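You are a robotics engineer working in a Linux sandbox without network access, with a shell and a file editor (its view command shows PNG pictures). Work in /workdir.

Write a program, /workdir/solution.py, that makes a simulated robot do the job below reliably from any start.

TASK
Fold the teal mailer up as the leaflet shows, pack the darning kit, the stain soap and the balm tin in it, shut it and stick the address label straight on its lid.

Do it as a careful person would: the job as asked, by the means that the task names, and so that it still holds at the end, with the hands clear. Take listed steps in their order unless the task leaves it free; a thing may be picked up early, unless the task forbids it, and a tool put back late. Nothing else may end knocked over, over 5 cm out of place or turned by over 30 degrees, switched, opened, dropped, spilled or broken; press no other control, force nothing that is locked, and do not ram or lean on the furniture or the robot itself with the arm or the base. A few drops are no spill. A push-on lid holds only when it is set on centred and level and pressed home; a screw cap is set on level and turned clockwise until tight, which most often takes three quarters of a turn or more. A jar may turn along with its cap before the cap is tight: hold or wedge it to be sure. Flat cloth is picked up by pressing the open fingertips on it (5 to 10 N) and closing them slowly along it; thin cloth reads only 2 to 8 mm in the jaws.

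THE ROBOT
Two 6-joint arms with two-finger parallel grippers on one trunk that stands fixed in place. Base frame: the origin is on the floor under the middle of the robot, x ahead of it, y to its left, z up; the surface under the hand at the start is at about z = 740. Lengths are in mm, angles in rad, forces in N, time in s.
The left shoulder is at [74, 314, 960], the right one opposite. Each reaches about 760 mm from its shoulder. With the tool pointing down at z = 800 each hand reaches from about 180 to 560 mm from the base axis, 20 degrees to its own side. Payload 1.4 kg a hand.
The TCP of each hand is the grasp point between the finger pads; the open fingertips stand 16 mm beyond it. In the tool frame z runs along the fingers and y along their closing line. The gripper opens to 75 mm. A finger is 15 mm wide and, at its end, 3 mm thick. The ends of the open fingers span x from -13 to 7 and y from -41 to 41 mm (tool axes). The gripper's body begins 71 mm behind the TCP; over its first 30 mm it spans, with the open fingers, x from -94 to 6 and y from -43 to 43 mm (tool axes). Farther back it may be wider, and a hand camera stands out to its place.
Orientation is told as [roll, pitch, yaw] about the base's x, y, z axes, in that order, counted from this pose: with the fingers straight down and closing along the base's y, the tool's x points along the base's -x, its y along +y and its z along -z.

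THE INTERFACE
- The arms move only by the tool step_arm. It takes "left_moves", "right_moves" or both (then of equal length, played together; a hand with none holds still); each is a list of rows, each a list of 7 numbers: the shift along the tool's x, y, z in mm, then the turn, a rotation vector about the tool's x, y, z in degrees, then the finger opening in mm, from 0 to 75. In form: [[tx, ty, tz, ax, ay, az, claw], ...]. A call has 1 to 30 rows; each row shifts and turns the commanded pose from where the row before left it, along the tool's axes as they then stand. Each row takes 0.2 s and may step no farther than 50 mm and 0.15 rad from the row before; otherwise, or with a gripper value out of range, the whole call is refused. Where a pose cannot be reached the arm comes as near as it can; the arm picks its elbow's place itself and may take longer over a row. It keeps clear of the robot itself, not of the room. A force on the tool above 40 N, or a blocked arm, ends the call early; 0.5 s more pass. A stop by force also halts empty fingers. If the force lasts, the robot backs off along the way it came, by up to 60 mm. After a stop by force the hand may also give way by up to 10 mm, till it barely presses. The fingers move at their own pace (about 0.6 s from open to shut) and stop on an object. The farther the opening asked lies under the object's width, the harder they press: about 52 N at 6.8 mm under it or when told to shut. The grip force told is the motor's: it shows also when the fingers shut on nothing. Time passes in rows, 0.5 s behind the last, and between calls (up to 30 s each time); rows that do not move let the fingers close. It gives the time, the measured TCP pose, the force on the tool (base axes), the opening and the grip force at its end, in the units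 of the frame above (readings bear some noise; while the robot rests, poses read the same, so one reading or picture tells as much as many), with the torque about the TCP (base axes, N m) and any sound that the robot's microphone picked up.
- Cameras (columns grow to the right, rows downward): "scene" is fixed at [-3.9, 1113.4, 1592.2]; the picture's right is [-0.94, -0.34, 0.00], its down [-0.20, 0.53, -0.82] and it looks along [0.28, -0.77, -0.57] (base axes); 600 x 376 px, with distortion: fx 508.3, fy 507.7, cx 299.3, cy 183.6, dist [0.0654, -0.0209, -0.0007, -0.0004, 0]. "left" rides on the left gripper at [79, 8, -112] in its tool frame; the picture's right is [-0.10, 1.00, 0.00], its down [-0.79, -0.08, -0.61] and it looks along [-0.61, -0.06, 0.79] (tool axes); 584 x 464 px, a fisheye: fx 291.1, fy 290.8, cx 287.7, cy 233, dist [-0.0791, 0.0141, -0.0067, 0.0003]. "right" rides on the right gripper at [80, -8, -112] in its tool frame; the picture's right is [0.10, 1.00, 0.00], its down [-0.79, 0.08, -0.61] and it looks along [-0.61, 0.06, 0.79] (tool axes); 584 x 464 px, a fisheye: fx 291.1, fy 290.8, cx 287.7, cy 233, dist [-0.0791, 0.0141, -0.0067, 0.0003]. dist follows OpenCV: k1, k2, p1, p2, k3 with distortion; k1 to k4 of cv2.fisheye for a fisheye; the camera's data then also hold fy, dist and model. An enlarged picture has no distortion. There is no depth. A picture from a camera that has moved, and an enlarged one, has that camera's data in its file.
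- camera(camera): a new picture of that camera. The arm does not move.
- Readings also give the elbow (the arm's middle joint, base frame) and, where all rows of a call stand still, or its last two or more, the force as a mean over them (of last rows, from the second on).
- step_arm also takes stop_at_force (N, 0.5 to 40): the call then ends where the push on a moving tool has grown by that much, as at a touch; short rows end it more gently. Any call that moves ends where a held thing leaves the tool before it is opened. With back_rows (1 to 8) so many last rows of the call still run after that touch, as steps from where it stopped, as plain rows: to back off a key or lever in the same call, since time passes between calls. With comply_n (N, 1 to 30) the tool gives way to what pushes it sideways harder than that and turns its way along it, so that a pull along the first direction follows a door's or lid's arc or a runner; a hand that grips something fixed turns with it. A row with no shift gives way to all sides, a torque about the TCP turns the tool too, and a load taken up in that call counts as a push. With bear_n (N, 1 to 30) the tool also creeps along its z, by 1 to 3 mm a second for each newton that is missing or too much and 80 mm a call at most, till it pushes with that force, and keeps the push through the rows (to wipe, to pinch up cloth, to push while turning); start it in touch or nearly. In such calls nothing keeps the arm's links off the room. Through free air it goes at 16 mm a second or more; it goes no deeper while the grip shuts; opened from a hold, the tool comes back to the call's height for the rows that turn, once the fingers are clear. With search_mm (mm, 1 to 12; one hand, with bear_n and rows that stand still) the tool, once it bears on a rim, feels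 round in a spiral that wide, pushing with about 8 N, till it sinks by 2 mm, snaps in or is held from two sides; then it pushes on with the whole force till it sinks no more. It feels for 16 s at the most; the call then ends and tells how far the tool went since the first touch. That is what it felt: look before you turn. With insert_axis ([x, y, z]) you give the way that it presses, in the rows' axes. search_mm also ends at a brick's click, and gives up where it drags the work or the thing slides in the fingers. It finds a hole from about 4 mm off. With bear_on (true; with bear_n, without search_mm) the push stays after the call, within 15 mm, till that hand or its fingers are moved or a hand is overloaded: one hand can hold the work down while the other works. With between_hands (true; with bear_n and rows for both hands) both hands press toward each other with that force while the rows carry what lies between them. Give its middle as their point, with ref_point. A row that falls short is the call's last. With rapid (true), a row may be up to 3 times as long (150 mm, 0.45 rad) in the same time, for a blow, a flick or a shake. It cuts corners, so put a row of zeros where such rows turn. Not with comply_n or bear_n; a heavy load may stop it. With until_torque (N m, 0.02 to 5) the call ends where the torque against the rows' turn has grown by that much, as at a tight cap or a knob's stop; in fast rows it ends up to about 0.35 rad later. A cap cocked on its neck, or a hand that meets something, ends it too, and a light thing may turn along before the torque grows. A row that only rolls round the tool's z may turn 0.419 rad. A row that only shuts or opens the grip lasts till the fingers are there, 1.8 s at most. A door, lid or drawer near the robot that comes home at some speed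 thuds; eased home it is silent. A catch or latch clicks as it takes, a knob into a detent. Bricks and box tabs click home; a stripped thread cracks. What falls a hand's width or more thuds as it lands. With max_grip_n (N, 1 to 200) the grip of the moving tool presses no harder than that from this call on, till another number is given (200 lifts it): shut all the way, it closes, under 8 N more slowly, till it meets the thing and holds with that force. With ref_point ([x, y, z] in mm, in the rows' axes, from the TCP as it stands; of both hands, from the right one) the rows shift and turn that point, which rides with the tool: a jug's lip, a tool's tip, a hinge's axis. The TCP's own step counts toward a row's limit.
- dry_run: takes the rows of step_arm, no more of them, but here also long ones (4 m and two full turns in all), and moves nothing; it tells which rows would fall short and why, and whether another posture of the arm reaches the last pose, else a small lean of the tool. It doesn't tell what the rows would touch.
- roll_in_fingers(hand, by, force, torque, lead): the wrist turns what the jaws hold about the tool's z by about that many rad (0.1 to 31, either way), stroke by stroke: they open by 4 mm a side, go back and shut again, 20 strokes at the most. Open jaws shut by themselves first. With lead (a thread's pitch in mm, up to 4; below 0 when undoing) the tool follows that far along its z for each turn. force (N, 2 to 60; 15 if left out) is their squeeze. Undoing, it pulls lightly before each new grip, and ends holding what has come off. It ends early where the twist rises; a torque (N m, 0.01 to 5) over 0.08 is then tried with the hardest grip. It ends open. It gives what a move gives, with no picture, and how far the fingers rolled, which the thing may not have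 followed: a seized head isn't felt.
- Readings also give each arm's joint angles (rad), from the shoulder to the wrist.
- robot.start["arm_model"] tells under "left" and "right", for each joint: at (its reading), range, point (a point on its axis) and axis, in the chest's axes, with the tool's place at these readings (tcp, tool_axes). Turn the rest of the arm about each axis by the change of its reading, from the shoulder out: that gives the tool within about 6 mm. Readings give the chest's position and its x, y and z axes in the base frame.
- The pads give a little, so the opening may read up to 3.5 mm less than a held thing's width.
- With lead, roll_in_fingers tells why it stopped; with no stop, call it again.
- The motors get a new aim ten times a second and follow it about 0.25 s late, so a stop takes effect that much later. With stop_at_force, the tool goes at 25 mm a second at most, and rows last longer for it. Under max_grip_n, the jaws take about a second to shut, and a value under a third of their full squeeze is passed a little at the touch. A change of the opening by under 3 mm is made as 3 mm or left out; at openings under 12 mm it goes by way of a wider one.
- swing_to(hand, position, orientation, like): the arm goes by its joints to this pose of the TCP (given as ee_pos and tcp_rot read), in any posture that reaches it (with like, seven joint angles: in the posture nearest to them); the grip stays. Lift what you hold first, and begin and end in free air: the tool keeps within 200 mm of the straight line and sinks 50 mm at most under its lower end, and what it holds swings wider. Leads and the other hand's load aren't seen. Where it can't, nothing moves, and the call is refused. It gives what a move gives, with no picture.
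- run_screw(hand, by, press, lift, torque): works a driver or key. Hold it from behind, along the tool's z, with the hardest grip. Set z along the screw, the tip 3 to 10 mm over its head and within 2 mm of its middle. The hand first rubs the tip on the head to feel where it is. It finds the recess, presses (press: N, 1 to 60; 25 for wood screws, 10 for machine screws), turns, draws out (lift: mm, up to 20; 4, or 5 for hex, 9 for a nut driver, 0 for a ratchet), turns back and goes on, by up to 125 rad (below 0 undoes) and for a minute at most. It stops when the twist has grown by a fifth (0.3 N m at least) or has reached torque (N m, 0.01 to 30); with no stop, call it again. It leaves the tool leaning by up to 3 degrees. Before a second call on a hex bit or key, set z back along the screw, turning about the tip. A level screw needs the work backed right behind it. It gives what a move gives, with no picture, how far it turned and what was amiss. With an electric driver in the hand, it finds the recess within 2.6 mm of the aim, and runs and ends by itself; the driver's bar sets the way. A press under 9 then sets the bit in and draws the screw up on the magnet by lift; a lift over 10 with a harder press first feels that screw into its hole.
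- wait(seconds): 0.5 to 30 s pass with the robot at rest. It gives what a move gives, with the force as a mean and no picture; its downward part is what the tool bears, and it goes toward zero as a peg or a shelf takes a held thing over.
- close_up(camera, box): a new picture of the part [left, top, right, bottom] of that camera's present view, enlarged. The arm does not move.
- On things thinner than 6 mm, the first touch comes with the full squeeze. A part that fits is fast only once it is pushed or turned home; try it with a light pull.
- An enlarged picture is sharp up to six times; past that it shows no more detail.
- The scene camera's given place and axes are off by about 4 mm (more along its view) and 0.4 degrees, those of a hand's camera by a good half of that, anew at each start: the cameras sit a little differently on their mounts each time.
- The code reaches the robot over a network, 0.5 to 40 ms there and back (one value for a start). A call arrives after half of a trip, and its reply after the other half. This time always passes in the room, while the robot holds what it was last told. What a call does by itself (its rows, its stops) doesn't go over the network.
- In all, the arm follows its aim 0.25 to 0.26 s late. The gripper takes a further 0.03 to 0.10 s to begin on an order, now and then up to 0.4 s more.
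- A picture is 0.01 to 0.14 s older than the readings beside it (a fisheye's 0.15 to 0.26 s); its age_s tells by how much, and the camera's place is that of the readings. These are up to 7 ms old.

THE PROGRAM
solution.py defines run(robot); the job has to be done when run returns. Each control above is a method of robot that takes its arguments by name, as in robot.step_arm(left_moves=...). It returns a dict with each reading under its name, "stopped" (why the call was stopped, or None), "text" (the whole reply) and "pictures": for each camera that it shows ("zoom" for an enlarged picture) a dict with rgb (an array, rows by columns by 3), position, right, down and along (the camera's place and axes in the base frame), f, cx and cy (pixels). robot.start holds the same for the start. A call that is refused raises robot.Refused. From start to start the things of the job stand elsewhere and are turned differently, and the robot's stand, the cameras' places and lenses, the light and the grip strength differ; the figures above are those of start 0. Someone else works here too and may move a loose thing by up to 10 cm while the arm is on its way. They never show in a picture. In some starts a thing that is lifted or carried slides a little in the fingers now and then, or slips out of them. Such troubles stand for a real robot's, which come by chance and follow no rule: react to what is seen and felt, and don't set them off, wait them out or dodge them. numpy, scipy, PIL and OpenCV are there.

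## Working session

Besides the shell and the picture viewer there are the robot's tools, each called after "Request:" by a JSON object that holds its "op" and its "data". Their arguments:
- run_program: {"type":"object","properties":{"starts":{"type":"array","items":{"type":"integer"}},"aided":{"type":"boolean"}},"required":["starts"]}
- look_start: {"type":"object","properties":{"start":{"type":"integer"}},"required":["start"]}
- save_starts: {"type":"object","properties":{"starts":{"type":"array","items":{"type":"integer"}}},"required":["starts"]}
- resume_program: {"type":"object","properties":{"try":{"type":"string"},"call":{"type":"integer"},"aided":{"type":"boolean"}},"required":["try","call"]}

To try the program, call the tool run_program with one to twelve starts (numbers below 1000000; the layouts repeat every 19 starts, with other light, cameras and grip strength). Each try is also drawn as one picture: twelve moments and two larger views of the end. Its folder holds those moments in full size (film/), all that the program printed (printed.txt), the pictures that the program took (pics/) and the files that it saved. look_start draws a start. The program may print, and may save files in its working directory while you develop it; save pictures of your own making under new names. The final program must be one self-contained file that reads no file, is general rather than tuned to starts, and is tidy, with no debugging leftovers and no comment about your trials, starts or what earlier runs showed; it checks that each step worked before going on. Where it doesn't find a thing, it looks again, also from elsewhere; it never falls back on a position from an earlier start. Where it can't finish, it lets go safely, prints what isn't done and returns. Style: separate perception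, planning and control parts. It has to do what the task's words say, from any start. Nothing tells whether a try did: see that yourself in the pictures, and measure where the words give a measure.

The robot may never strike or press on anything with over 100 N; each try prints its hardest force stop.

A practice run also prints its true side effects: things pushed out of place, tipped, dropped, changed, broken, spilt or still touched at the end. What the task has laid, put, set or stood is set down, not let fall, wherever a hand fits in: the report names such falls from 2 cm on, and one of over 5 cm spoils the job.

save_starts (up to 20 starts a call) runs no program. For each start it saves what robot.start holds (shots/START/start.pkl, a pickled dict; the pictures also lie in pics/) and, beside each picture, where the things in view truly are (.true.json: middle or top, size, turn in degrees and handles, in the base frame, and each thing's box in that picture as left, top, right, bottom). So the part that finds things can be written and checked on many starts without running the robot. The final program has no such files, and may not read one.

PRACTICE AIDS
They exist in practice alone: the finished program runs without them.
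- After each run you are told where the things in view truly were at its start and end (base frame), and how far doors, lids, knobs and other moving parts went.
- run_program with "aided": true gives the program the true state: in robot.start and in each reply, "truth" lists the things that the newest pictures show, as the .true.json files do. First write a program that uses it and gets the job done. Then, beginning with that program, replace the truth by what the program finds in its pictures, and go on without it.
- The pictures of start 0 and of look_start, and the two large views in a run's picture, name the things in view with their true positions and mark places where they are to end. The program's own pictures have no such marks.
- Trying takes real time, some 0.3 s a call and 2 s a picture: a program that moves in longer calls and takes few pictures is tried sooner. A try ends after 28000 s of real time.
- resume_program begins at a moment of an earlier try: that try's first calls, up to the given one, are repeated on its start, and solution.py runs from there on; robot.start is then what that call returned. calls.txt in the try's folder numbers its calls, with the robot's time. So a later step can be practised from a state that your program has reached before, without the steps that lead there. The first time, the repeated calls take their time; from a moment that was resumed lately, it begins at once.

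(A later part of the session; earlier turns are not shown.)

```bash
cd /workdir && cat src/worker.py src/survey.py src/folding.py src/job.py
```

```text
import numpy as np
from geom import *
from mailer import *
from arms import *
from body import *
from outline import *
from things import *
from eyes import *
from room import *
from plans import *
from stages import *

LYING = (8, 8, 1, 0.2, 0.2, 4)
SHOVED = (50, 50, 1, 0.2, 0.2, 15)
TIPPED = (10, 10, 6, 3, 6, 4)


class Worker:
    """Gets about and looks round."""

    def __init__(self, robot):
        self.mover = Mover(robot)
        self.eyes = Eyes(robot, self.mover)
        self.room = Room()
        self.places, self.stage = {}, None

    def router(self, hand, opening=None, margin=0.0):
        other = self.mover[OTHER[hand]]
        opening = self.mover[hand].opening if opening is None else opening
        return Router(self.mover[hand], opening, taken_up(other, other.q, other.command_q, other.width),
                      [(T, half + margin) for T, half in self.room.blocks()])

    def travel(self, hand, goal, opening=None, rest=0, margin=0.0):
        """Takes the hand through free air to a pose or a posture; margin makes room for what it holds."""
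        arm = self.mover[hand]
        if goal.shape == (4, 4):
            seed = arm.posture(goal)
            if seed is None or arm.chain.margin(seed) < 0:
                raise Trouble(f'the {hand} hand cannot reach {np.round(goal[:3, 3])}')
            goal = arm.joints_for(goal, seed)[0]
        widest = max(arm.opening, opening or 0)
        for attempt in range(3):
            router = self.router(hand, widest, margin)
            try:
                return self.mover.swing(hand, router.route(arm.command_q, goal, 15 * attempt), opening, rest)
            except Stopped:
                if attempt == 2:
                    raise

    def rest(self, hand):
        """Takes the hand up and out of the way."""
        self.travel(hand, pose((270, SIDE[hand] * 400, TABLE + 230), DOWN))

    def at(self, hand, ways):
        return placed(self.room.mailer.T, hand, ways)

    def follow(self, hand, ways, **options):
        """Straight through ways that are given in the mailer's frame."""
        self.mover.go(hand, self.at(hand, ways), **options)

    def reach(self, hand, ways, **options):
        """Through free air to the first of the ways in the mailer's frame, then straight through the others."""
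        self.travel(hand, self.at(hand, ways[0]).T, ways[0].opening)
        self.follow(hand, ways[1:] or ways, **options)

    def back_off(self, hand, opening, distance):
        """Stops pushing, opens the jaws and draws the hand back along its fingers."""
        self.mover.go(hand, [Way(push=NO_PUSH), Way(opening=opening), self.mover[hand].aim @ pose((0, 0, -distance))])

    def pinch(self, hand, least, most):
        """Shuts the jaws; tells whether they hold something of the expected thickness."""
        self.mover.go(hand, Way(opening=0), rest=3)
        return least < self.mover[hand].width < most

    def expect(self, folds=None, T=None):
        self.room.mailer = self.room.mailer.changed(T, folds)

    def fold(self, name):
        return self.room.mailer.folds[name]

    def view_from(self, hand, target, distances, slopes, near=None, shun=(), size=45.0):
        """A picture of the target from a free posture, near the given one and away from the shunned eyes."""
        router = self.router(hand)
        near = self.mover[hand].q if near is None else near
        points = (vantage_points(router, target, distances, slopes, size=size)
                  or vantage_points(router, target, (200, 480), (25, 90), 900, size=size))
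        points.sort(key=lambda p: router.distance(p[0], near) + sum(3 * max(0, 160 - np.linalg.norm(p[1] - e)) for e in shun))
        for q, _ in points[:3]:
            try:
                self.travel(hand, q, rest=2)
                return self.eyes.take(hand)
            except Trouble:
                continue
        raise Trouble(f'the {hand} hand finds no place to look from')

    def accept(self, fit, spread):
        T = fit.mailer.T
        self.room.mailer = fit.mailer if spread is TIPPED else fit.mailer.changed(pose(T[:3, 3], rot(EZ, heading(T))))
        return fit

    def inspect(self, hand, loose=None, near=None, spread=LYING, target=(0, 0, 50), slopes=(35, 80)):
        """Finds the mailer anew, with the loose folds, from near a way that the hand is about to take."""
        guess, views, loose = self.room.mailer, [], loose or {}
        if spread is not TIPPED:
            guess = guess.changed(levelled(guess.T))
        near = None if near is None else self.mover[hand].posture(self.at(hand, near).T)
        for attempt in range(4):
            far = 70 * (attempt > 1)
            views.append(self.view_from(hand, apply(guess.T, target), (260 + far, 340 + far), slopes, near,
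                                        [view.pose[:3, 3] for view in views]))
            fit = fit_mailer(views, guess, spread, loose)
            if fit.support < 0.7 and spread is not TIPPED:
                fit = max(fit, fit_mailer(views, guess, SHOVED, loose), key=lambda f: f.support)
            if fit.support > 0.8 - 0.06 * attempt and fit.doubt[[0, 1, 5]].max() < 1 + 0.2 * attempt:
                return self.accept(fit, spread)
        raise Trouble('the mailer does not look as it should')

    def approach(self, starts, loose=None, margin=0.0):
        """Takes the hands to where their ways start, and makes sure from there that the free mailer has not moved."""
        first = next(iter(starts))
        for attempt in range(4):
            for hand in reversed(starts):
                self.travel(hand, self.at(hand, starts[hand]).T, starts[hand].opening, 2 * (hand == first), margin)
            fit = Fit([self.eyes.take(first)], self.room.mailer, (3, 3, 1, 0.2, 0.2, 1.5), loose or {}, reach=12.0)
            if fit.support > 0.6 - 0.1 * attempt:
                return self.accept(fit, LYING)
            self.inspect(first, loose, starts[first])
        raise Trouble('the mailer does not stay where it is')
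import numpy as np
from worker import *


class Surveyor(Worker):
    """Finds the things on the table, and how the hands and cameras truly stand."""

    def find_blank(self):
        views = self.eyes.first_views()
        for attempt in range(3):
            T = rough_blank(views)
            if T is not None:
                return T
            for hand, s in SIDE.items():
                lifted = shifted(self.mover[hand].aim, (0, 0, 20))
                self.mover.go(hand, [lifted, pose((300, s * (330 - 140 * attempt), lifted[2, 3]), DOWN)], rest=2)
            views = [self.eyes.take(name) for name in ('scene', *SIDE)]
        raise Trouble('the flat mailer is not to be seen')

    def sight_blank(self, view, sightings):
        spread = (25, 25, 15, 3, 3, 4) if view.name in SIDE else (20, 20, 8, 1, 1, 3)
        fit = fit_mailer([view], self.room.mailer, spread, {})
        if fit.support > 0.8 and fit.hits.sum() > 90:
            sightings.append(Sighting(view, fit))

    def calibrate(self):
        """Looks at the flat blank from many sides; gives the views that agree with each other."""
        room, eyes = self.room, self.eyes
        for attempt in range(3):
            sightings = []
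            for hand in SIDE:
                self.rest(OTHER[hand])
                self.mover.go(hand, Way(opening=0))
                middle = apply(room.mailer.T, (60, 0, 0))
                points = vantage_points(self.router(hand), middle, (270, 420), (35, 90), 900, attempt)
                for q in most_varied([q for q, _ in points], 10):
                    self.travel(hand, q, rest=2)
                    self.sight_blank(eyes.take(hand), sightings)
            self.rest('right')
            view = eyes.close_up(apply(room.mailer.T, (90, 0, 0)), 330)
            if view is not None:
                self.sight_blank(view, sightings)
            blank, misfits = eyes.calibrate(sightings, room.mailer.T)
            room.mailer = Mailer(blank)
            good = [s.view for s, m in zip(sightings, misfits) if m < 2.5]
            if all(sum(v.name == hand for v in good) >= 7 for hand in SIDE):
                return good
        raise Trouble('the cameras cannot be matched with the arms')

    def search(self, hand, name, views=()):
        """Finds an item or the label: in the given views, or else in new ones from all over that side of the table."""
        for spot in [None] * bool(views) + [(430, 350), (300, 480), (580, 400), (420, 560), (400, 100), (400, -150)]:
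            if spot is not None:
                views = [self.view_from(hand, vec(spot[0], SIDE[hand] * spot[1], TABLE), (330, 420), (55, 90))]
            T = rough_label(views) if name == 'label' else rough_item(views, name)
            if T is not None:
                T, misfit = fit_solid([self.view_from(hand, T[:3, 3], (240, 360), (55, 90))], name, T, 60)
                if misfit < 4:
                    return T
        raise Trouble(f'the {name} is not to be seen')

    def survey(self):
        room = self.room
        room.mailer = Mailer(self.find_blank())
        room.far = apply(room.mailer.T, (316, 0, 0))[0] + 30
        views = self.calibrate()
        self.eyes.learn_table(views, room.mailer.T)
        room.table = bare_table(views)
        room.near, room.far = room.mailer.T[0, 3] - 120, leaflet_foot(room.table, room.mailer.T)
        room.place_label(self.search('right', 'label', views))
        for name in ITEMS:
            room.items[name] = self.search('left', name, views)
import numpy as np
from worker import *


class Folder(Worker):
    """Folds the flat blank up into an open box. Each crease is taken far beyond square, since it springs back."""

    def drag_blank(self):
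        arms = self.mover.arms
        for attempt in range(4):
            self.inspect('left', near=scoop_ways()[0], target=(80, 40, 0))
            here, goal = self.room.mailer.T, self.places['scoop']
            if attempt or not can_drag(here, goal):
                goal = place_for_scoop(arms, self.room.fixed(), here)
            good = STAGES['scoop'].room(arms, here, self.room.fixed()) > 4
            if np.allclose(here, goal, atol=0.01) or good and (attempt or np.hypot(*gap(here, goal)) < 20):
                return
            ways = {h: best_drag(arms, h, here, goal, self.room.fixed())[1] for h in SIDE}
            self.approach({h: ways[h][0] for h in SIDE})
            self.mover.move({h: self.at(h, ways[h][1]) for h in SIDE}, rest=1)
            self.mover.move({h: self.at(h, ways[h][2:4]) for h in SIDE}, speed=40)
            self.mover.move({h: placed(goal, h, ways[h][4]) for h in SIDE}, speed=60, turn=15, rest=2)
            self.mover.move({h: placed(goal, h, ways[h][5:]) for h in SIDE})
            self.expect(T=goal)
        raise Trouble('the blank cannot be drawn into reach')

    def scoop(self):
        """Gets a finger of the left hand under the lid's wing."""
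        scoop, stop = scoop_ways(), backstop_ways()
        self.approach({'left': scoop[0], 'right': stop[0]})
        self.mover.move({'left': self.at('left', scoop[1]), 'right': self.at('right', stop[1])}, rest=1)
        self.mover.move({'left': self.at('left', scoop[2:4]), 'right': self.at('right', stop[2:4])}, speed=50, rest=2)
        for way in scoop[4:]:
            self.follow('left', way, speed=50)
        self.follow('right', stop[4:])

    def grip_lid(self):
        """Raises the lid with the back wall, and pinches it with the left hand."""
        loose = {'back': 10, 'lid': 4, 'left wing': 6}
        for attempt in range(5):
            start = max(self.fold('back') - 8, 10)
            if start > 10:
                self.reach('left', [raise_lid_way(start, 70), raise_lid_way(start)])
            else:
                self.scoop()
            pin = max((pin_base_ways(x) for x in (0, 7, 14, 21)),
                      key=lambda ways: min(room_for(self.mover.arms, 'right', self.at('right', ways), []), 10))
            self.inspect('right', loose, pin[0], TIPPED, (60, 0, 0))
            self.expect(T=levelled(self.room.mailer.T))
            self.reach('right', pin, speed=70, rest=1)
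            self.follow('left', [raise_lid_way(a) for a in (10, 20, 35, 50, 65, 80) if a >= start] + [lid_way(78, 7, opening=30)])
            self.follow('left', lid_way(82, 8), rest=3)
            held = 1.2 < self.mover['left'].width < 4.5
            if not held:
                self.back_off('left', 50, 90)
            self.follow('right', [Way(push=NO_PUSH), pin[0]])
            self.expect({'back': 80 if held else 20, 'lid': 7 * held, 'left wing': 0})
            self.rest('right')
            if held:
                return
            self.inspect('left', loose | {'back': 25}, scoop_ways()[0], target=(80, 40, 0))
        raise Trouble('the lid cannot be raised')

    def crease_back_wall(self):
        """The left hand lays the lid over the base, and the right one presses the back wall down."""
        goal, right = self.places['back'], self.mover['right']
        over = (self.at('left', [lid_way(62, 4)])
                + placed(self.places['upright'] @ pose((8, 0, 0)), 'left', [lid_way(62, 4)])
                + placed(self.places['upright'], 'left', [lid_way(85, 8), lid_way(106, 8)])
                + placed(goal, 'left', [lid_way(114, 8), lid_way(126, 9), lid_way(141, 9), Way(push=(0, 0, -3))]))
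        self.mover.go('left', over, speed=60, turn=20, rest=2)
        self.expect({'back': 138, 'lid': 8}, goal)
        self.inspect('right', {'back': 4, 'lid': 5}, press_back_way(138, 50))
        mailer = self.room.mailer
        grip = inv(mailer.T @ panel_pose('lid', mailer.folds)) @ self.mover['left'].pose
        self.reach('right', [press_back_way(138, 50), press_back_way(138, 6)], rest=1)
        for angle, force in ((141, 8), (146, 16), (150, 22), (154, 24), (156, 27), (157, 30)):
            self.mover.move({'right': self.at('right', press_back_way(angle, force=force)),
                             'left': self.at('left', lid_way(angle, min(4, 155 - angle), grip, push=(0, 0, -2)))},
                            speed=50, rest=3)
            if force >= 24:
                self.mover.wait(12)
                if apply(right.pose, (0, 0, TIP))[2] < mailer.T[2, 3] + 18:
                    break
        self.follow('right', [press_back_way(146), press_back_way(138, 10), press_back_way(138, 50)])
        self.rest('right')
        self.follow('left', lid_way(125, 5, grip), speed=80, turn=25)
        self.mover.go('left', placed(self.places['front'], 'left', lid_way(102, 2)), speed=80, turn=25)
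        self.expect({'back': 100, 'lid': 0, 'left back ear': -44, 'right back ear': -44}, self.places['front'])

    def raise_front_wall(self):
        """The left hand rocks the mailer by its lid, so that the right one can pinch the front wall and bend it up."""
        goal = self.places['front']
        self.mover.go('left', placed(goal, 'left', [lid_way(92), lid_way(80, tilt=10), lid_way(74, tilt=26)]),
                      speed=80, turn=20, rest=2)
        self.expect({'back': 82, 'lid': -8}, goal @ rocked(22))
        for attempt in range(3):
            self.inspect('right', {'back': 10, 'lid': 10, 'left back ear': 12, 'right back ear': 12},
                         front_way(0, 28, 75, 90), TIPPED, (-30, 0, 20))
            tilt = np.degrees(np.arcsin(-self.room.mailer.T[2, 0]))
            self.reach('right', [front_way(0, 50 - tilt, 75, back) for back in (80, 0)], rest=1)
            if self.pinch('right', 1.2, 8):
                break
            self.back_off('right', 75, 80)
        else:
            raise Trouble('the front wall cannot be gripped')
        level, steps = levelled(self.room.mailer.T @ inv(rocked(tilt))), ((16, 40), (7, 65), (0, 90))
        self.mover.move({'right': [placed(level @ rocked(t), 'right', front_way(a)) for t, a in steps] + [Way(push=(0, 0, -8))],
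                         'left': placed(goal, 'left', [lid_way(88 - t / 2, tilt=t) for t, _ in steps] + [Way()])},
                        turn=25, rest=2)
        if self.mover['right'].width < 1.2:
            raise Trouble('the front wall has slipped')
        self.back_off('left', 50, 100)
        self.expect({'front': 88, 'back': 88, 'lid': 0}, level)
        self.rest('left')
        self.carry('right', 'left')

    def has_slid(self, hand):
        return gap(self.mover[hand].pose, self.mover[hand].aim)[0] > 18

    def carry(self, hand, stage, force=14.0):
        """Slides the mailer to its place for a stage, and holds it down there."""
        goal, arm, self.stage = self.places[stage], self.mover[hand], stage
        held = arm.pose if self.has_slid(hand) else arm.aim
        self.mover.go(hand, [Way(held, push=(0, 0, -2)), goal @ inv(levelled(self.room.mailer.T)) @ held], speed=60, turn=20)
        self.mover.press(hand, force)
        self.expect(T=goal)

    def inspect_held(self, hand, loose, near, target):
        """Looks at the mailer that the other hand holds, which brings it back to its place where its grip has slid."""
        holder = OTHER[hand]
        self.inspect(hand, loose, near, target=target)
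        if self.has_slid(holder):
            self.rest(hand)
            self.carry(holder, self.stage, -self.mover[holder].push[2])
            self.inspect(hand, loose, near, target=target)

    def inspect_side(self, hand, parts, near):
        loose = {'front': 3, 'back': 5, 'lid': 5} | {f'{hand} {part}': spread for part, spread in parts.items()}
        self.inspect_held(hand, loose, near, (0, SIDE[hand] * 55, 40))

    def fold_ears(self, hand):
        self.inspect_side(hand, {'back ear': 12}, ear_ways('front')[0][0])
        for wall in ('front', 'back'):
            name, (approach, fold, away) = f'{hand} {wall} ear', ear_ways(wall)
            for attempt in range(3):
                self.reach(hand, approach, rest=1)
                self.follow(hand, fold, speed=70, rest=2)
                self.mover.wait(8)
                self.follow(hand, away, speed=100)
                self.expect({name: 82})
                self.inspect_side(hand, {f'{wall} ear': 25}, away[-1])
                if self.fold(name) > 60:
                    break
            else:
                raise Trouble(f'the {name} does not stay folded')

    def raise_flap(self, hand):
        """The holding hand tips the mailer, so that this one gets under the side flap and breaks its crease."""
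        holder, name = OTHER[hand], f'{hand} outer'
        under, (up, away) = under_flap_ways(hand), raise_flap_ways()
        for attempt in range(3):
            held = self.mover.state(holder)
            tipped = self.at(holder, Way(tipped_for(hand))).T @ inv(self.room.mailer.T) @ held.T
            self.reach(hand, under[:2])
            self.mover.go(holder, [Way(push=NO_PUSH), tipped], turn=15, rest=2)
            self.follow(hand, under[2:], speed=80, rest=1)
            self.mover.go(holder, [held.T, held], turn=15, rest=1)
            self.follow(hand, up, speed=70, rest=2)
            self.follow(hand, away, speed=110)
            self.expect({name: 40})
            self.inspect_side(hand, {'outer': 20, 'top': 4, 'inner': 4}, roll_ways()[0])
            if self.fold(name) > 22:
                return
        raise Trouble(f'the {hand} side wall cannot be raised')

    def roll_wall(self, hand):
        """Rolls the flap over the ears and squeezes it into a double wall."""
        arm, self.mover.clicks = self.mover[hand], 0
        self.reach(hand, roll_ways(self.fold(f'{hand} outer') - 8), speed=70, rest=2)
        self.follow(hand, wall_way(32, 0, y=96.5), rest=3)
        for attempt in range(6):
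            if arm.width < 10:
                break
            self.follow(hand, [Way(opening=min(arm.width + 7, 75)), wall_way(15, y=97.5)], rest=1)
            self.pinch(hand, 0, 10)
        if not 6 < arm.width < 10:
            raise Trouble(f'the {hand} wall does not close')
        self.mover.wait(4)
        self.expect(side_done(hand))

    def lock_wall(self, hand):
        """Slides the inner wall down under a light grip and presses on its top, till both its tabs have clicked in."""
        arm, T = self.mover[hand], self.room.mailer.T
        T = T @ pose((0, apply(inv(T) @ arm.pose, (0, 0, 10))[1] - SIDE[hand] * 99.5, 0))
        for attempt in range(4):
            for stroke in range(2):
                if self.mover.clicks < 2:
                    self.mover.go(hand, placed(T, hand, [Way(opening=20, push=NO_PUSH), wall_way(30)]), rest=1, max_grip_n=10)
                    self.mover.go(hand, Way(opening=0), rest=9)
                    self.mover.go(hand, placed(T, hand, wall_way(18, push=(0, 0, -15))), speed=30, rest=2)
            self.mover.go(hand, [Way(arm.pose, push=NO_PUSH), Way(opening=30)], rest=1, max_grip_n=200)
            self.mover.go(hand, placed(T, hand, [wall_way(92), wall_top_way(90), wall_top_way(79)]), rest=1)
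            for force in (3, 10, 20):
                self.mover.go(hand, placed(T, hand, wall_top_way(70, force)), speed=40, rest=2)
            self.mover.go(hand, placed(T, hand, [Way(push=NO_PUSH), wall_top_way(100)]))
            if self.mover.clicks >= 2 or attempt == 3:
                break
            self.mover.go(hand, placed(T, hand, [wall_way(92, 36), wall_way(30)]))
        if not self.mover.clicks:
            raise Trouble(f'the tabs of the {hand} wall do not click in')

    def hold_wall(self):
        """The left hand takes the box by its left wall."""
        for attempt in range(3):
            self.inspect('left', {'back': 3, 'lid': 5}, wall_hold_way(100))
            self.approach({'left': wall_hold_way(100, 40)})
            self.follow('left', wall_hold_way(), rest=1)
            if self.pinch('left', 6, 11):
                return
            self.follow('left', [Way(opening=40), wall_hold_way(100)])
        raise Trouble('the left wall cannot be gripped')

    def change_hands(self):
        self.hold_wall()
        self.back_off('right', 40, 80)
        self.rest('right')
        self.carry('left', 'right')
from functools import partial
from packing import *
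from closing import *
from labelling import *


class Job(Packer, Closer, Labeller):
    def steps(self):
        def side(hand):
            return [partial(step, hand) for step in (self.fold_ears, self.raise_flap, self.roll_wall, self.lock_wall)]
        return [self.survey, self.make_room, self.drag_blank, self.grip_lid, self.crease_back_wall, self.raise_front_wall,
                *side('left'), self.change_hands, *side('right'), self.pack, self.crease_tuck, self.fold_wings, self.shut_lid,
                self.stick_label, self.smooth_label]


def run(robot):
    job = Job(robot)
    for step in job.steps():
        step()
```

```bash
cd /workdir && cat src/stages.py src/room.py src/mailer.py
```

```text
import numpy as np
from geom import *
from mailer import *
from body import *
from plans import *
from room import *

WALLS_UP = {'front': 88, 'back': 88, 'left back ear': -35, 'right back ear': -35}


def side_done(hand):
    return {f'{hand} {part}': 90 for part in ('front ear', 'back ear', 'outer', 'top', 'inner')}


BOX_UP = WALLS_UP | side_done('left') | side_done('right')


def postures_for(arm, ways):
    """The postures along ways, the motors' aims for them and the widest opening; None where one of them is too far."""
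    ways = [w for w in ways if w.T is not None]
    postures = [arm.posture(w.T) for w in ways]
    if any(q is None for q in postures):
        return None
    aims = [q + arm.lead(q, w.push) if w.push is not None and w.push.any() else q for q, w in zip(postures, ways)]
    return np.array(postures), np.array(aims), max(w.opening or 0 for w in ways)


def outline_balls(mailer):
    points = [apply(T, np.linspace(outline, np.roll(outline, -1, 0), 4)[:-1].reshape(-1, 3))
              for T, (_, _, _, outline) in zip(mailer.poses(), PANELS.values())]
    points = np.vstack(points)
    return np.c_[points, np.full(len(points), 4.0)][None]


class Stage:
    """A part of the job, as far as it matters for where the mailer has to lie.

    Each scene names the folds and the ways of one hand or both; two hands have equally many ways, or one has only one.
    """

    def __init__(self, nominal, *scenes):
        self.nominal = vec(*nominal)
        self.scenes = [(Mailer(np.eye(4), folds), ways) for folds, ways in scenes]
        self.shapes = [(outline_balls(mailer), mailer.blocks()[2:5]) for mailer, _ in self.scenes]

    def outline(self, T, index=0):
        balls = self.shapes[index][0]
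        return np.concatenate([apply(T, balls[..., :3]), balls[..., 3:]], -1)

    def balls(self, arms, T):
        """All that the arms and the mailer take up."""
        found = [self.outline(T, i) for i in range(len(self.scenes))]
        for hand, local in (part for _, ways in self.scenes for part in ways.items()):
            if postures := postures_for(arms[hand], placed(T, hand, local)):
                found.append(arm_balls(arms[hand], *postures[::2]))
        return np.vstack([balls.reshape(-1, 4) for balls in found])

    def room(self, arms, T, blocks, floor=-np.inf):
        """The least room (mm) that is left anywhere with the mailer at T; gives up early under floor."""
        least = np.inf
        for index, (_, ways) in enumerate(self.scenes):
            least = min(least, clear_of_blocks(self.outline(T, index), blocks)[0] - 6)
            lid, others = [(T @ B, half) for B, half in self.shapes[index][1]], None
            for hand, local in ways.items():
                arm, postures = arms[hand], postures_for(arms[hand], placed(T, hand, local))
                if postures is None:
                    return -300.0
                q, aims, opening = postures
                balls = arm_balls(arm, q, opening)
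                least = min(least, clear_of_robot(arm, aims, opening).min(), clear_of_blocks(balls, blocks).min() - 4,
                            clear_of_blocks(balls[:, HAND_BALLS:], lid).min() + 4)
                if others is not None:
                    least = min(least, clear_of_balls(balls, others).min() - 20)
                others = taken_up(arm, *postures) if len(q) == 1 else balls
            if least < floor:
                break
        return least

    def place(self, arms, blocks, start, allowed=None):
        """The pose near the nominal one that leaves enough room, also on the way there from start."""
        here = vec(*start[:2, 3], heading(start))
        room_here = clear_of_blocks(self.outline(start), blocks)[0]

        def merit(p, best=-np.inf):
            T = lying(*p)
            cost = 0.04 * np.linalg.norm((p - self.nominal) * (1, 1, 3))
            if allowed is not None and not allowed(T):
                return -np.inf
            swept = np.concatenate([self.outline(lying(*(here + s * (p - here)))) for s in (0.2, 0.4, 0.6, 0.8)])
            on_the_way = clear_of_blocks(swept, blocks).min() + max(0, 14 - room_here)
            return min(self.room(arms, T, blocks, best + cost), on_the_way, 14) - cost

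        random = np.random.default_rng(0)
        best = max((merit(p), i, p) for i, p in enumerate((self.nominal, here)))
        for k in range(0 if best[0] > 13 else 260):
            centre, width = (self.nominal, 1.0) if k < 90 else (best[2], 0.5 - 0.0017 * k)
            p = centre + random.normal(size=3) * (50, 60, 16) * width
            best = max(best, (merit(p, best[0]), k + 2, p))
        return lying(*best[2])


def flat(*groups):
    return [way for group in groups for way in group]


def side_scenes(hand, hold, folds):
    """The scenes in which a hand folds the ears and rolls the wall on its side, while the other one holds."""
    other = OTHER[hand]
    ears = flat(*ear_ways('front')[:2], *ear_ways('back')[:2])[::2]
    wall = flat(under_flap_ways(hand), *raise_flap_ways(), roll_ways()[::2], [wall_way(15, 20), wall_way(92), wall_top_way(70, 20)])
    return [(folds, {other: [hold], hand: ears}), (folds, {other: [hold], hand: wall}),
            (folds, {other: [Way(tipped_for(hand) @ hold.T)]})]


def tipped_for(hand):
    """How the holding hand tips the mailer to lift this hand's flap, in the holding hand's mirrored frame."""
    return pose((8, 0, 46)) if hand == 'left' else hinge((0, 104.5, 0), EX, -12)


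def holding(way, force):
    return Way(way.T, way.opening, (0, 0, -force))


def make_stages():
    wing_in, wing_twist, wing_out = wing_twist_ways()
    wing = flat(wing_in, wing_twist[1::2], wing_out[-1:], wing_fold_ways()[0][:1], wing_fold_ways()[1][1::2])
    knee = knee_ways(44, 42)
    packing = [Way(spot @ item_way(leans[0], z).T, 56) for spot, leans in PACKING.values() for z in (0, 80)]
    return {
        'drag': Stage((0, 0, 0), ({}, {hand: drag_ways()[::2] for hand in SIDE})),
        'scoop': Stage((332, 10, 13),
                       ({}, {'right': backstop_ways()[3:4], 'left': scoop_ways()}),
                       ({}, {'right': pin_base_ways()[3:],
                             'left': [raise_lid_way(a) for a in (10, 35, 65, 80)] + [lid_way(82, 8)]})),
        'upright': Stage((415, 5, 14),
                         ({'back': 62}, {'left': [Way(pose((8, 0, 0)) @ lid_way(62, 4).T), lid_way(106, 8)]})),
        'back': Stage((425, 5, -20),
                      ({'back': 141, 'lid': 7}, {'left': [lid_way(141, 7), lid_way(154, 1)],
                                                 'right': [press_back_way(138, 50), press_back_way(154, force=30)]})),
        'front': Stage((400, 10, 33),
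                       ({'back': 88}, {'left': [lid_way(74, tilt=26)] * 2 + [lid_way(84, tilt=7), lid_way(88)],
                                       'right': [Way(rocked(26) @ front_way(0, 24, back=back).T, 75) for back in (70, 0)]
                                       + [Way(rocked(7) @ front_way(65).T), front_way(88)]})),
        'left': Stage((400, 10, -6), *side_scenes('left', holding(front_way(90), 14), WALLS_UP)),
        'right': Stage((400, 62, 8), *side_scenes('right', holding(wall_hold_way(), 14), WALLS_UP | side_done('left'))),
        'pack': Stage((400, 100, -10), (BOX_UP, {'left': packing + [wall_hold_way(), wall_hold_way(100)]})),
        'tuck': Stage((428, 88, -10), (BOX_UP, {'left': [holding(wall_hold_way(), 22)], 'right': flat(*tuck_twist_ways())})),
        'shut': Stage((402, 0, 0),
                      (BOX_UP | {'tuck': 45}, {'left': [holding(wall_hold_way(), 18)], 'right': wing}),
                      (BOX_UP | {'tuck': 45}, {'right': [wing_way(3, 178, 0)], 'left': wing}),
                      (BOX_UP | {'tuck': 45, 'lid': 44}, {'right': [wing_way(44, 178, 0)], 'left': flat(*knee[:2])}),
                      (BOX_UP | {'tuck': 114, 'lid': 44}, {'left': knee[2][:1], 'right': wing_release_ways(44)[2:]}),
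                      (BOX_UP | {'tuck': 100, 'lid': 70}, {'left': knee[2][1:] + lid_down_ways()[2:3] + [press_lid_way(90)]})),
    }


STAGES = make_stages()


def can_drag(start, goal):
    """The fingertips in the back corners can only pull the blank toward its front."""
    corners = [(64, 160, 0), (64, -160, 0)]
    pull = (apply(start, corners) - apply(goal, corners)) @ unit(start[:3, 0] + goal[:3, 0])
    return np.allclose(start, goal, atol=0.01) or pull.min() > -3 and pull.max() > 5


def room_for(arms, hand, ways, blocks):
    """The least room (mm) that one hand has along ways, with the other one far off."""
    arm, postures = arms[hand], postures_for(arms[hand], ways)
    if postures is None:
        return -300.0
    q, aims, opening = postures
    return min(clear_of_robot(arm, aims, opening).min(), clear_of_blocks(arm_balls(arm, q, opening), blocks).min() + 2)


def best_drag(arms, hand, start, goal, blocks):
    """The room that a hand has to drag the blank, and its ways for that."""
    options = [(min(room_for(arms, hand, placed(start, hand, ways[:4]) + placed(goal, hand, ways[4:]), blocks), 10), ways)
               for ways in map(drag_ways, (30, 55, 80))]
    return max(options, key=lambda option: option[0])


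def best_grip(arms, name, T, leans, blocks):
    """The lean and yaw of the left hand that suit an item at T best, or None."""
    turns = range(0, 360, 15) if name == 'balm tin' else (0, 180, 14, -14, 166, 194)
    best = 0, None
    for rank, lean in enumerate(leans):
        for yaw in turns:
            ways = placed(T, 'left', [item_way(lean, z, ITEMS[name][1] + 22, yaw) for z in (0, 65)])
            room = room_for(arms, 'left', ways, blocks)
            merit = min(room, 20) + 20 - 2 * rank - (0 if name == 'balm tin' else abs(wrap(yaw, 180)) / 2)
            if room > 0 and merit > best[0]:
                best = merit, (lean, yaw)
    return best[1]


def best_label_grip(arms, room):
    """The right hand's grip on the label that leaves most room, both at the feeder and over the lid."""
    def merit(grip):
        pick = room_for(arms, 'right', placed(room.label, 'left', flat(*pick_label_ways(grip))), [TABLE_TOP])
        lay = room_for(arms, 'right', placed(room.mailer.T @ LABEL_ON_LID, 'left', flat(*lay_label_ways(grip))), room.fixed())
        return min(pick, lay, 20) - abs(grip[0] - 47) / 10 - abs(grip[1] + 10) / 10
    grip = max(((pitch, turn, side) for pitch in (47, 55, 62) for turn in range(-30, 60, 10) for side in (-1, 1)), key=merit)
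    if merit(grip) < -12:
        raise Trouble('the label is out of reach')
    return grip


def place_for_scoop(arms, blocks, start):
    def allowed(goal):
        return (np.allclose(start, goal, atol=0.01)
                or can_drag(start, goal) and all(best_drag(arms, hand, start, goal, blocks)[0] > 0 for hand in SIDE))
    return STAGES['scoop'].place(arms, blocks, start, allowed)


def plan_places(arms, room):
    """The mailer's pose for each stage, and balls round all that the work takes up."""
    T, places = room.mailer.T, {}
    busy = [STAGES['drag'].balls(arms, T)]
    for name, stage in STAGES.items():
        if name != 'drag':
            goal = place_for_scoop(arms, room.fixed(), T) if name == 'scoop' else stage.place(arms, room.fixed(), T)
            busy += [stage.balls(arms, goal)] + [stage.outline(blend(T, goal, s))[0] for s in (0, 0.25, 0.5, 0.75)]
            places[name] = T = goal
    return places, np.vstack(busy)


def parking_spot(arms, room, name, lean, busy):
    """A spot on the bare table for an item that is held with this lean."""
    foot, best = arms['left'].chain.point[0], (-np.inf, None)
    busy, blocks = busy[busy[:, 2] - busy[:, 3] < TABLE + 60][None], room.fixed() + room.loose(name)
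    for distance in range(280, 560, 30):
        for yaw in range(-12, 60, 5):
            T = lying(*(foot + distance * vec(cosd(yaw), sind(yaw), 0))[:2], yaw)
            footprint = apply(T, np.vstack([rectangle((size, size)) for size in (40, 100)]))
            if footprint[:, 0].min() < room.near or not is_bare(room.table, footprint):
                continue
            ways = placed(T, 'left', [item_way(a, 0, 75) for a in (lean, PACKING[name][1][0])])
            merit = min(clear_of_blocks(busy, [item_block(name, T)])[0] - 10, room_for(arms, 'left', ways, blocks),
                        clear_of_blocks(np.r_[T[:3, 3], 45][None, None], blocks)[0], 25)
            best = max(best, (merit - abs(distance - 420) / 40, T), key=lambda option: option[0])
    if best[1] is None:
        raise Trouble(f'there is no free spot for the {name}')
    return best[1]
import numpy as np
from geom import *
from mailer import *
from body import *
from things import *


def item_block(name, T):
    return T @ pose((0, 0, ITEMS[name][2] / 2)), np.array(ITEMS[name]) / 2


class Room:
    """What is known of the things on the table."""

    def __init__(self):
        self.mailer = self.label = self.feeder = None
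        self.items = {}
        self.table = self.near = self.far = None

    def place_label(self, T):
        self.label, self.feeder = T, T @ pose((FEEDER_BEHIND_LABEL, 0, -FEEDER[2]))

    def fixed(self):
        """Blocks round what must not be touched. Until the feeder is found, it may be anywhere."""
        leaflet = [(pose((self.far, 0, TABLE), rot(EY, 30)) @ pose((100, 0, 130)), vec(100, 900, 170))]
        if self.feeder is None:
            return leaflet + [(lying(500, 0, 0, 50), vec(500, 900, 50))]
        return leaflet + [(self.feeder @ pose((0, 0, FEEDER[2] / 2)), np.array(FEEDER) / 2 + 1)] + (
            [] if self.label is None else [(self.label, np.array(LABEL) / 2 + 1)])

    def loose(self, but=None):
        return [item_block(name, T) for name, T in self.items.items() if name != but]

    def distance(self, name, balls):
        return clear_of_blocks(balls[None], [item_block(name, self.items[name])])[0]

    def blocks(self):
        return self.fixed() + self.loose() + self.mailer.blocks()


def looking(eye, target, side):
    """The tool's pose that puts its camera at eye, on the given side, with the target clear of the fingers."""
    R = tool_axes(target - eye, side) @ rot(EY, 15)
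    return pose(eye - R @ vec(79, 0, -112), R)


def vantage_points(router, target, distances, slopes, count=260, seed=0, size=45.0):
    """Free postures from which the hand's camera sees a target of that size past the other arm: (motor angles, eye)."""
    random, found = np.random.default_rng(seed), []
    for _ in range(count):
        slope, around = random.uniform(*slopes), random.uniform(60, 300)
        eye = target + random.uniform(*distances) * vec(cosd(slope) * cosd(around), cosd(slope) * sind(around), sind(slope))
        turn = random.uniform(70, 290)
        q = router.arm.posture(looking(eye, target, vec(cosd(turn), sind(turn), 0.3)))
        if q is not None and router.arm.chain.margin(q) > 0.2:
            line = np.c_[np.linspace(eye, target, 8)[:-2], np.linspace(10, size, 6)]
            if clear_of_balls(line[None], router.others)[0] > 0:
                found.append((q, eye))
    if not found:
        return []
    room = router.clearance(np.array([q for q, _ in found]))
    return [(q, eye) for (q, eye), r in zip(found, room) if r > 30]


def most_varied(postures, count):
    """Postures that differ as much as can be, in an order that keeps the ways short."""
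    weights, chosen = vec(1.5, 1, 1, 1.5, 1.5, 1), [postures[0]]
    while len(chosen) < min(count, len(postures)):
        chosen.append(max(postures, key=lambda q: min(np.linalg.norm((q - c) * weights) for c in chosen)))
    ordered = [chosen.pop(0)]
    while chosen:
        ordered.append(chosen.pop(int(np.argmin([np.linalg.norm(q - ordered[-1]) for q in chosen]))))
    return ordered
import numpy as np
from geom import *

CARD = 3.0


def both_halves(half):
    return half + [(x, -y) for x, y in half[::-1]]


def cut_pattern():
    """The blank's panels: name -> (parent, point on the crease, its axis, outline).

    The mailer's frame lies under the middle of its base, x toward the lid and y to the left.
    """
    ear = [(65.5, 100), (66, 155), (70, 159), (113, 159), (127, 133), (129, 100)]
    wing = [(134, 92), (138, 107), (150, 123), (170, 139.5), (186, 149.5), (227, 150), (248, 92)]
    panels = {
        'base': (None, (0, 0), EY, both_halves([(-64, 103), (64, 103)])),
        'front': ('base', (-64, 0), EY, both_halves([(-121, 0.1), (-124, 7), (-131, 10), (-131, 100), (-64, 100)])),
        'back': ('base', (64, 0), -EY, both_halves([(64, 100), (132.5, 100)])),
        'lid': ('back', (132.5, 0), -EY, both_halves([(132.5, 92), (255, 92)])),
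        'tuck': ('lid', (255, 0), -EY, both_halves([(255, 87), (296, 87), (310, 81), (316, 67)])),
    }
    for side, s in SIDE.items():
        for name, parent, y, outline in (
                ('front ear', 'front', 100, [(-x, y) for x, y in ear]),
                ('back ear', 'back', 100, ear),
                ('wing', 'lid', 92, wing),
                ('outer', 'base', 103, [(-64, 103), (-64, 171), (64, 171), (64, 103)]),
                ('top', side + ' outer', 171, [(-62, 171), (-62, 178), (62, 178), (62, 171)]),
                ('inner', side + ' top', 178, [(-60, 178), (-58, 242.6), (58, 242.6), (60, 178)])):
            panels[f'{side} {name}'] = (parent, (0, s * y), s * EX, [(x, s * y) for x, y in outline])
    return {name: (parent, vec(*point, CARD / 2), axis, np.array([(*p, CARD / 2) for p in outline], float))
            for name, (parent, point, axis, outline) in panels.items()}


PANELS = cut_pattern()


def panel_pose(name, folds):
    """Where the folds (degrees, by panel) take a panel of the flat blank."""
    parent, point, axis, _ = PANELS[name]
    if parent is None:
        return np.eye(4)
    return panel_pose(parent, folds) @ hinge(point, axis, folds.get(name, 0.0))


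class Mailer:
    """The mailer's pose and the angles of its folds."""

    def __init__(self, T, folds=None):
        self.T, self.folds = T, {name: 0.0 for name in PANELS} | (folds or {})

    def changed(self, T=None, folds=None):
        return Mailer(self.T if T is None else T, self.folds | (folds or {}))

    def poses(self):
        poses = {None: self.T}
        for name, (parent, point, axis, _) in PANELS.items():
            poses[name] = poses[parent] @ hinge(point, axis, self.folds[name])
        return np.array([poses[name] for name in PANELS])

    def blocks(self):
        """Each panel as a thin block: (pose of its middle, half sizes)."""
        blocks = []
        for T, (_, _, _, outline) in zip(self.poses(), PANELS.values()):
            low, high = outline.min(0), outline.max(0)
            blocks.append((T @ pose((low + high) / 2), (high - low + (0, 0, CARD)) / 2))
        return blocks
```

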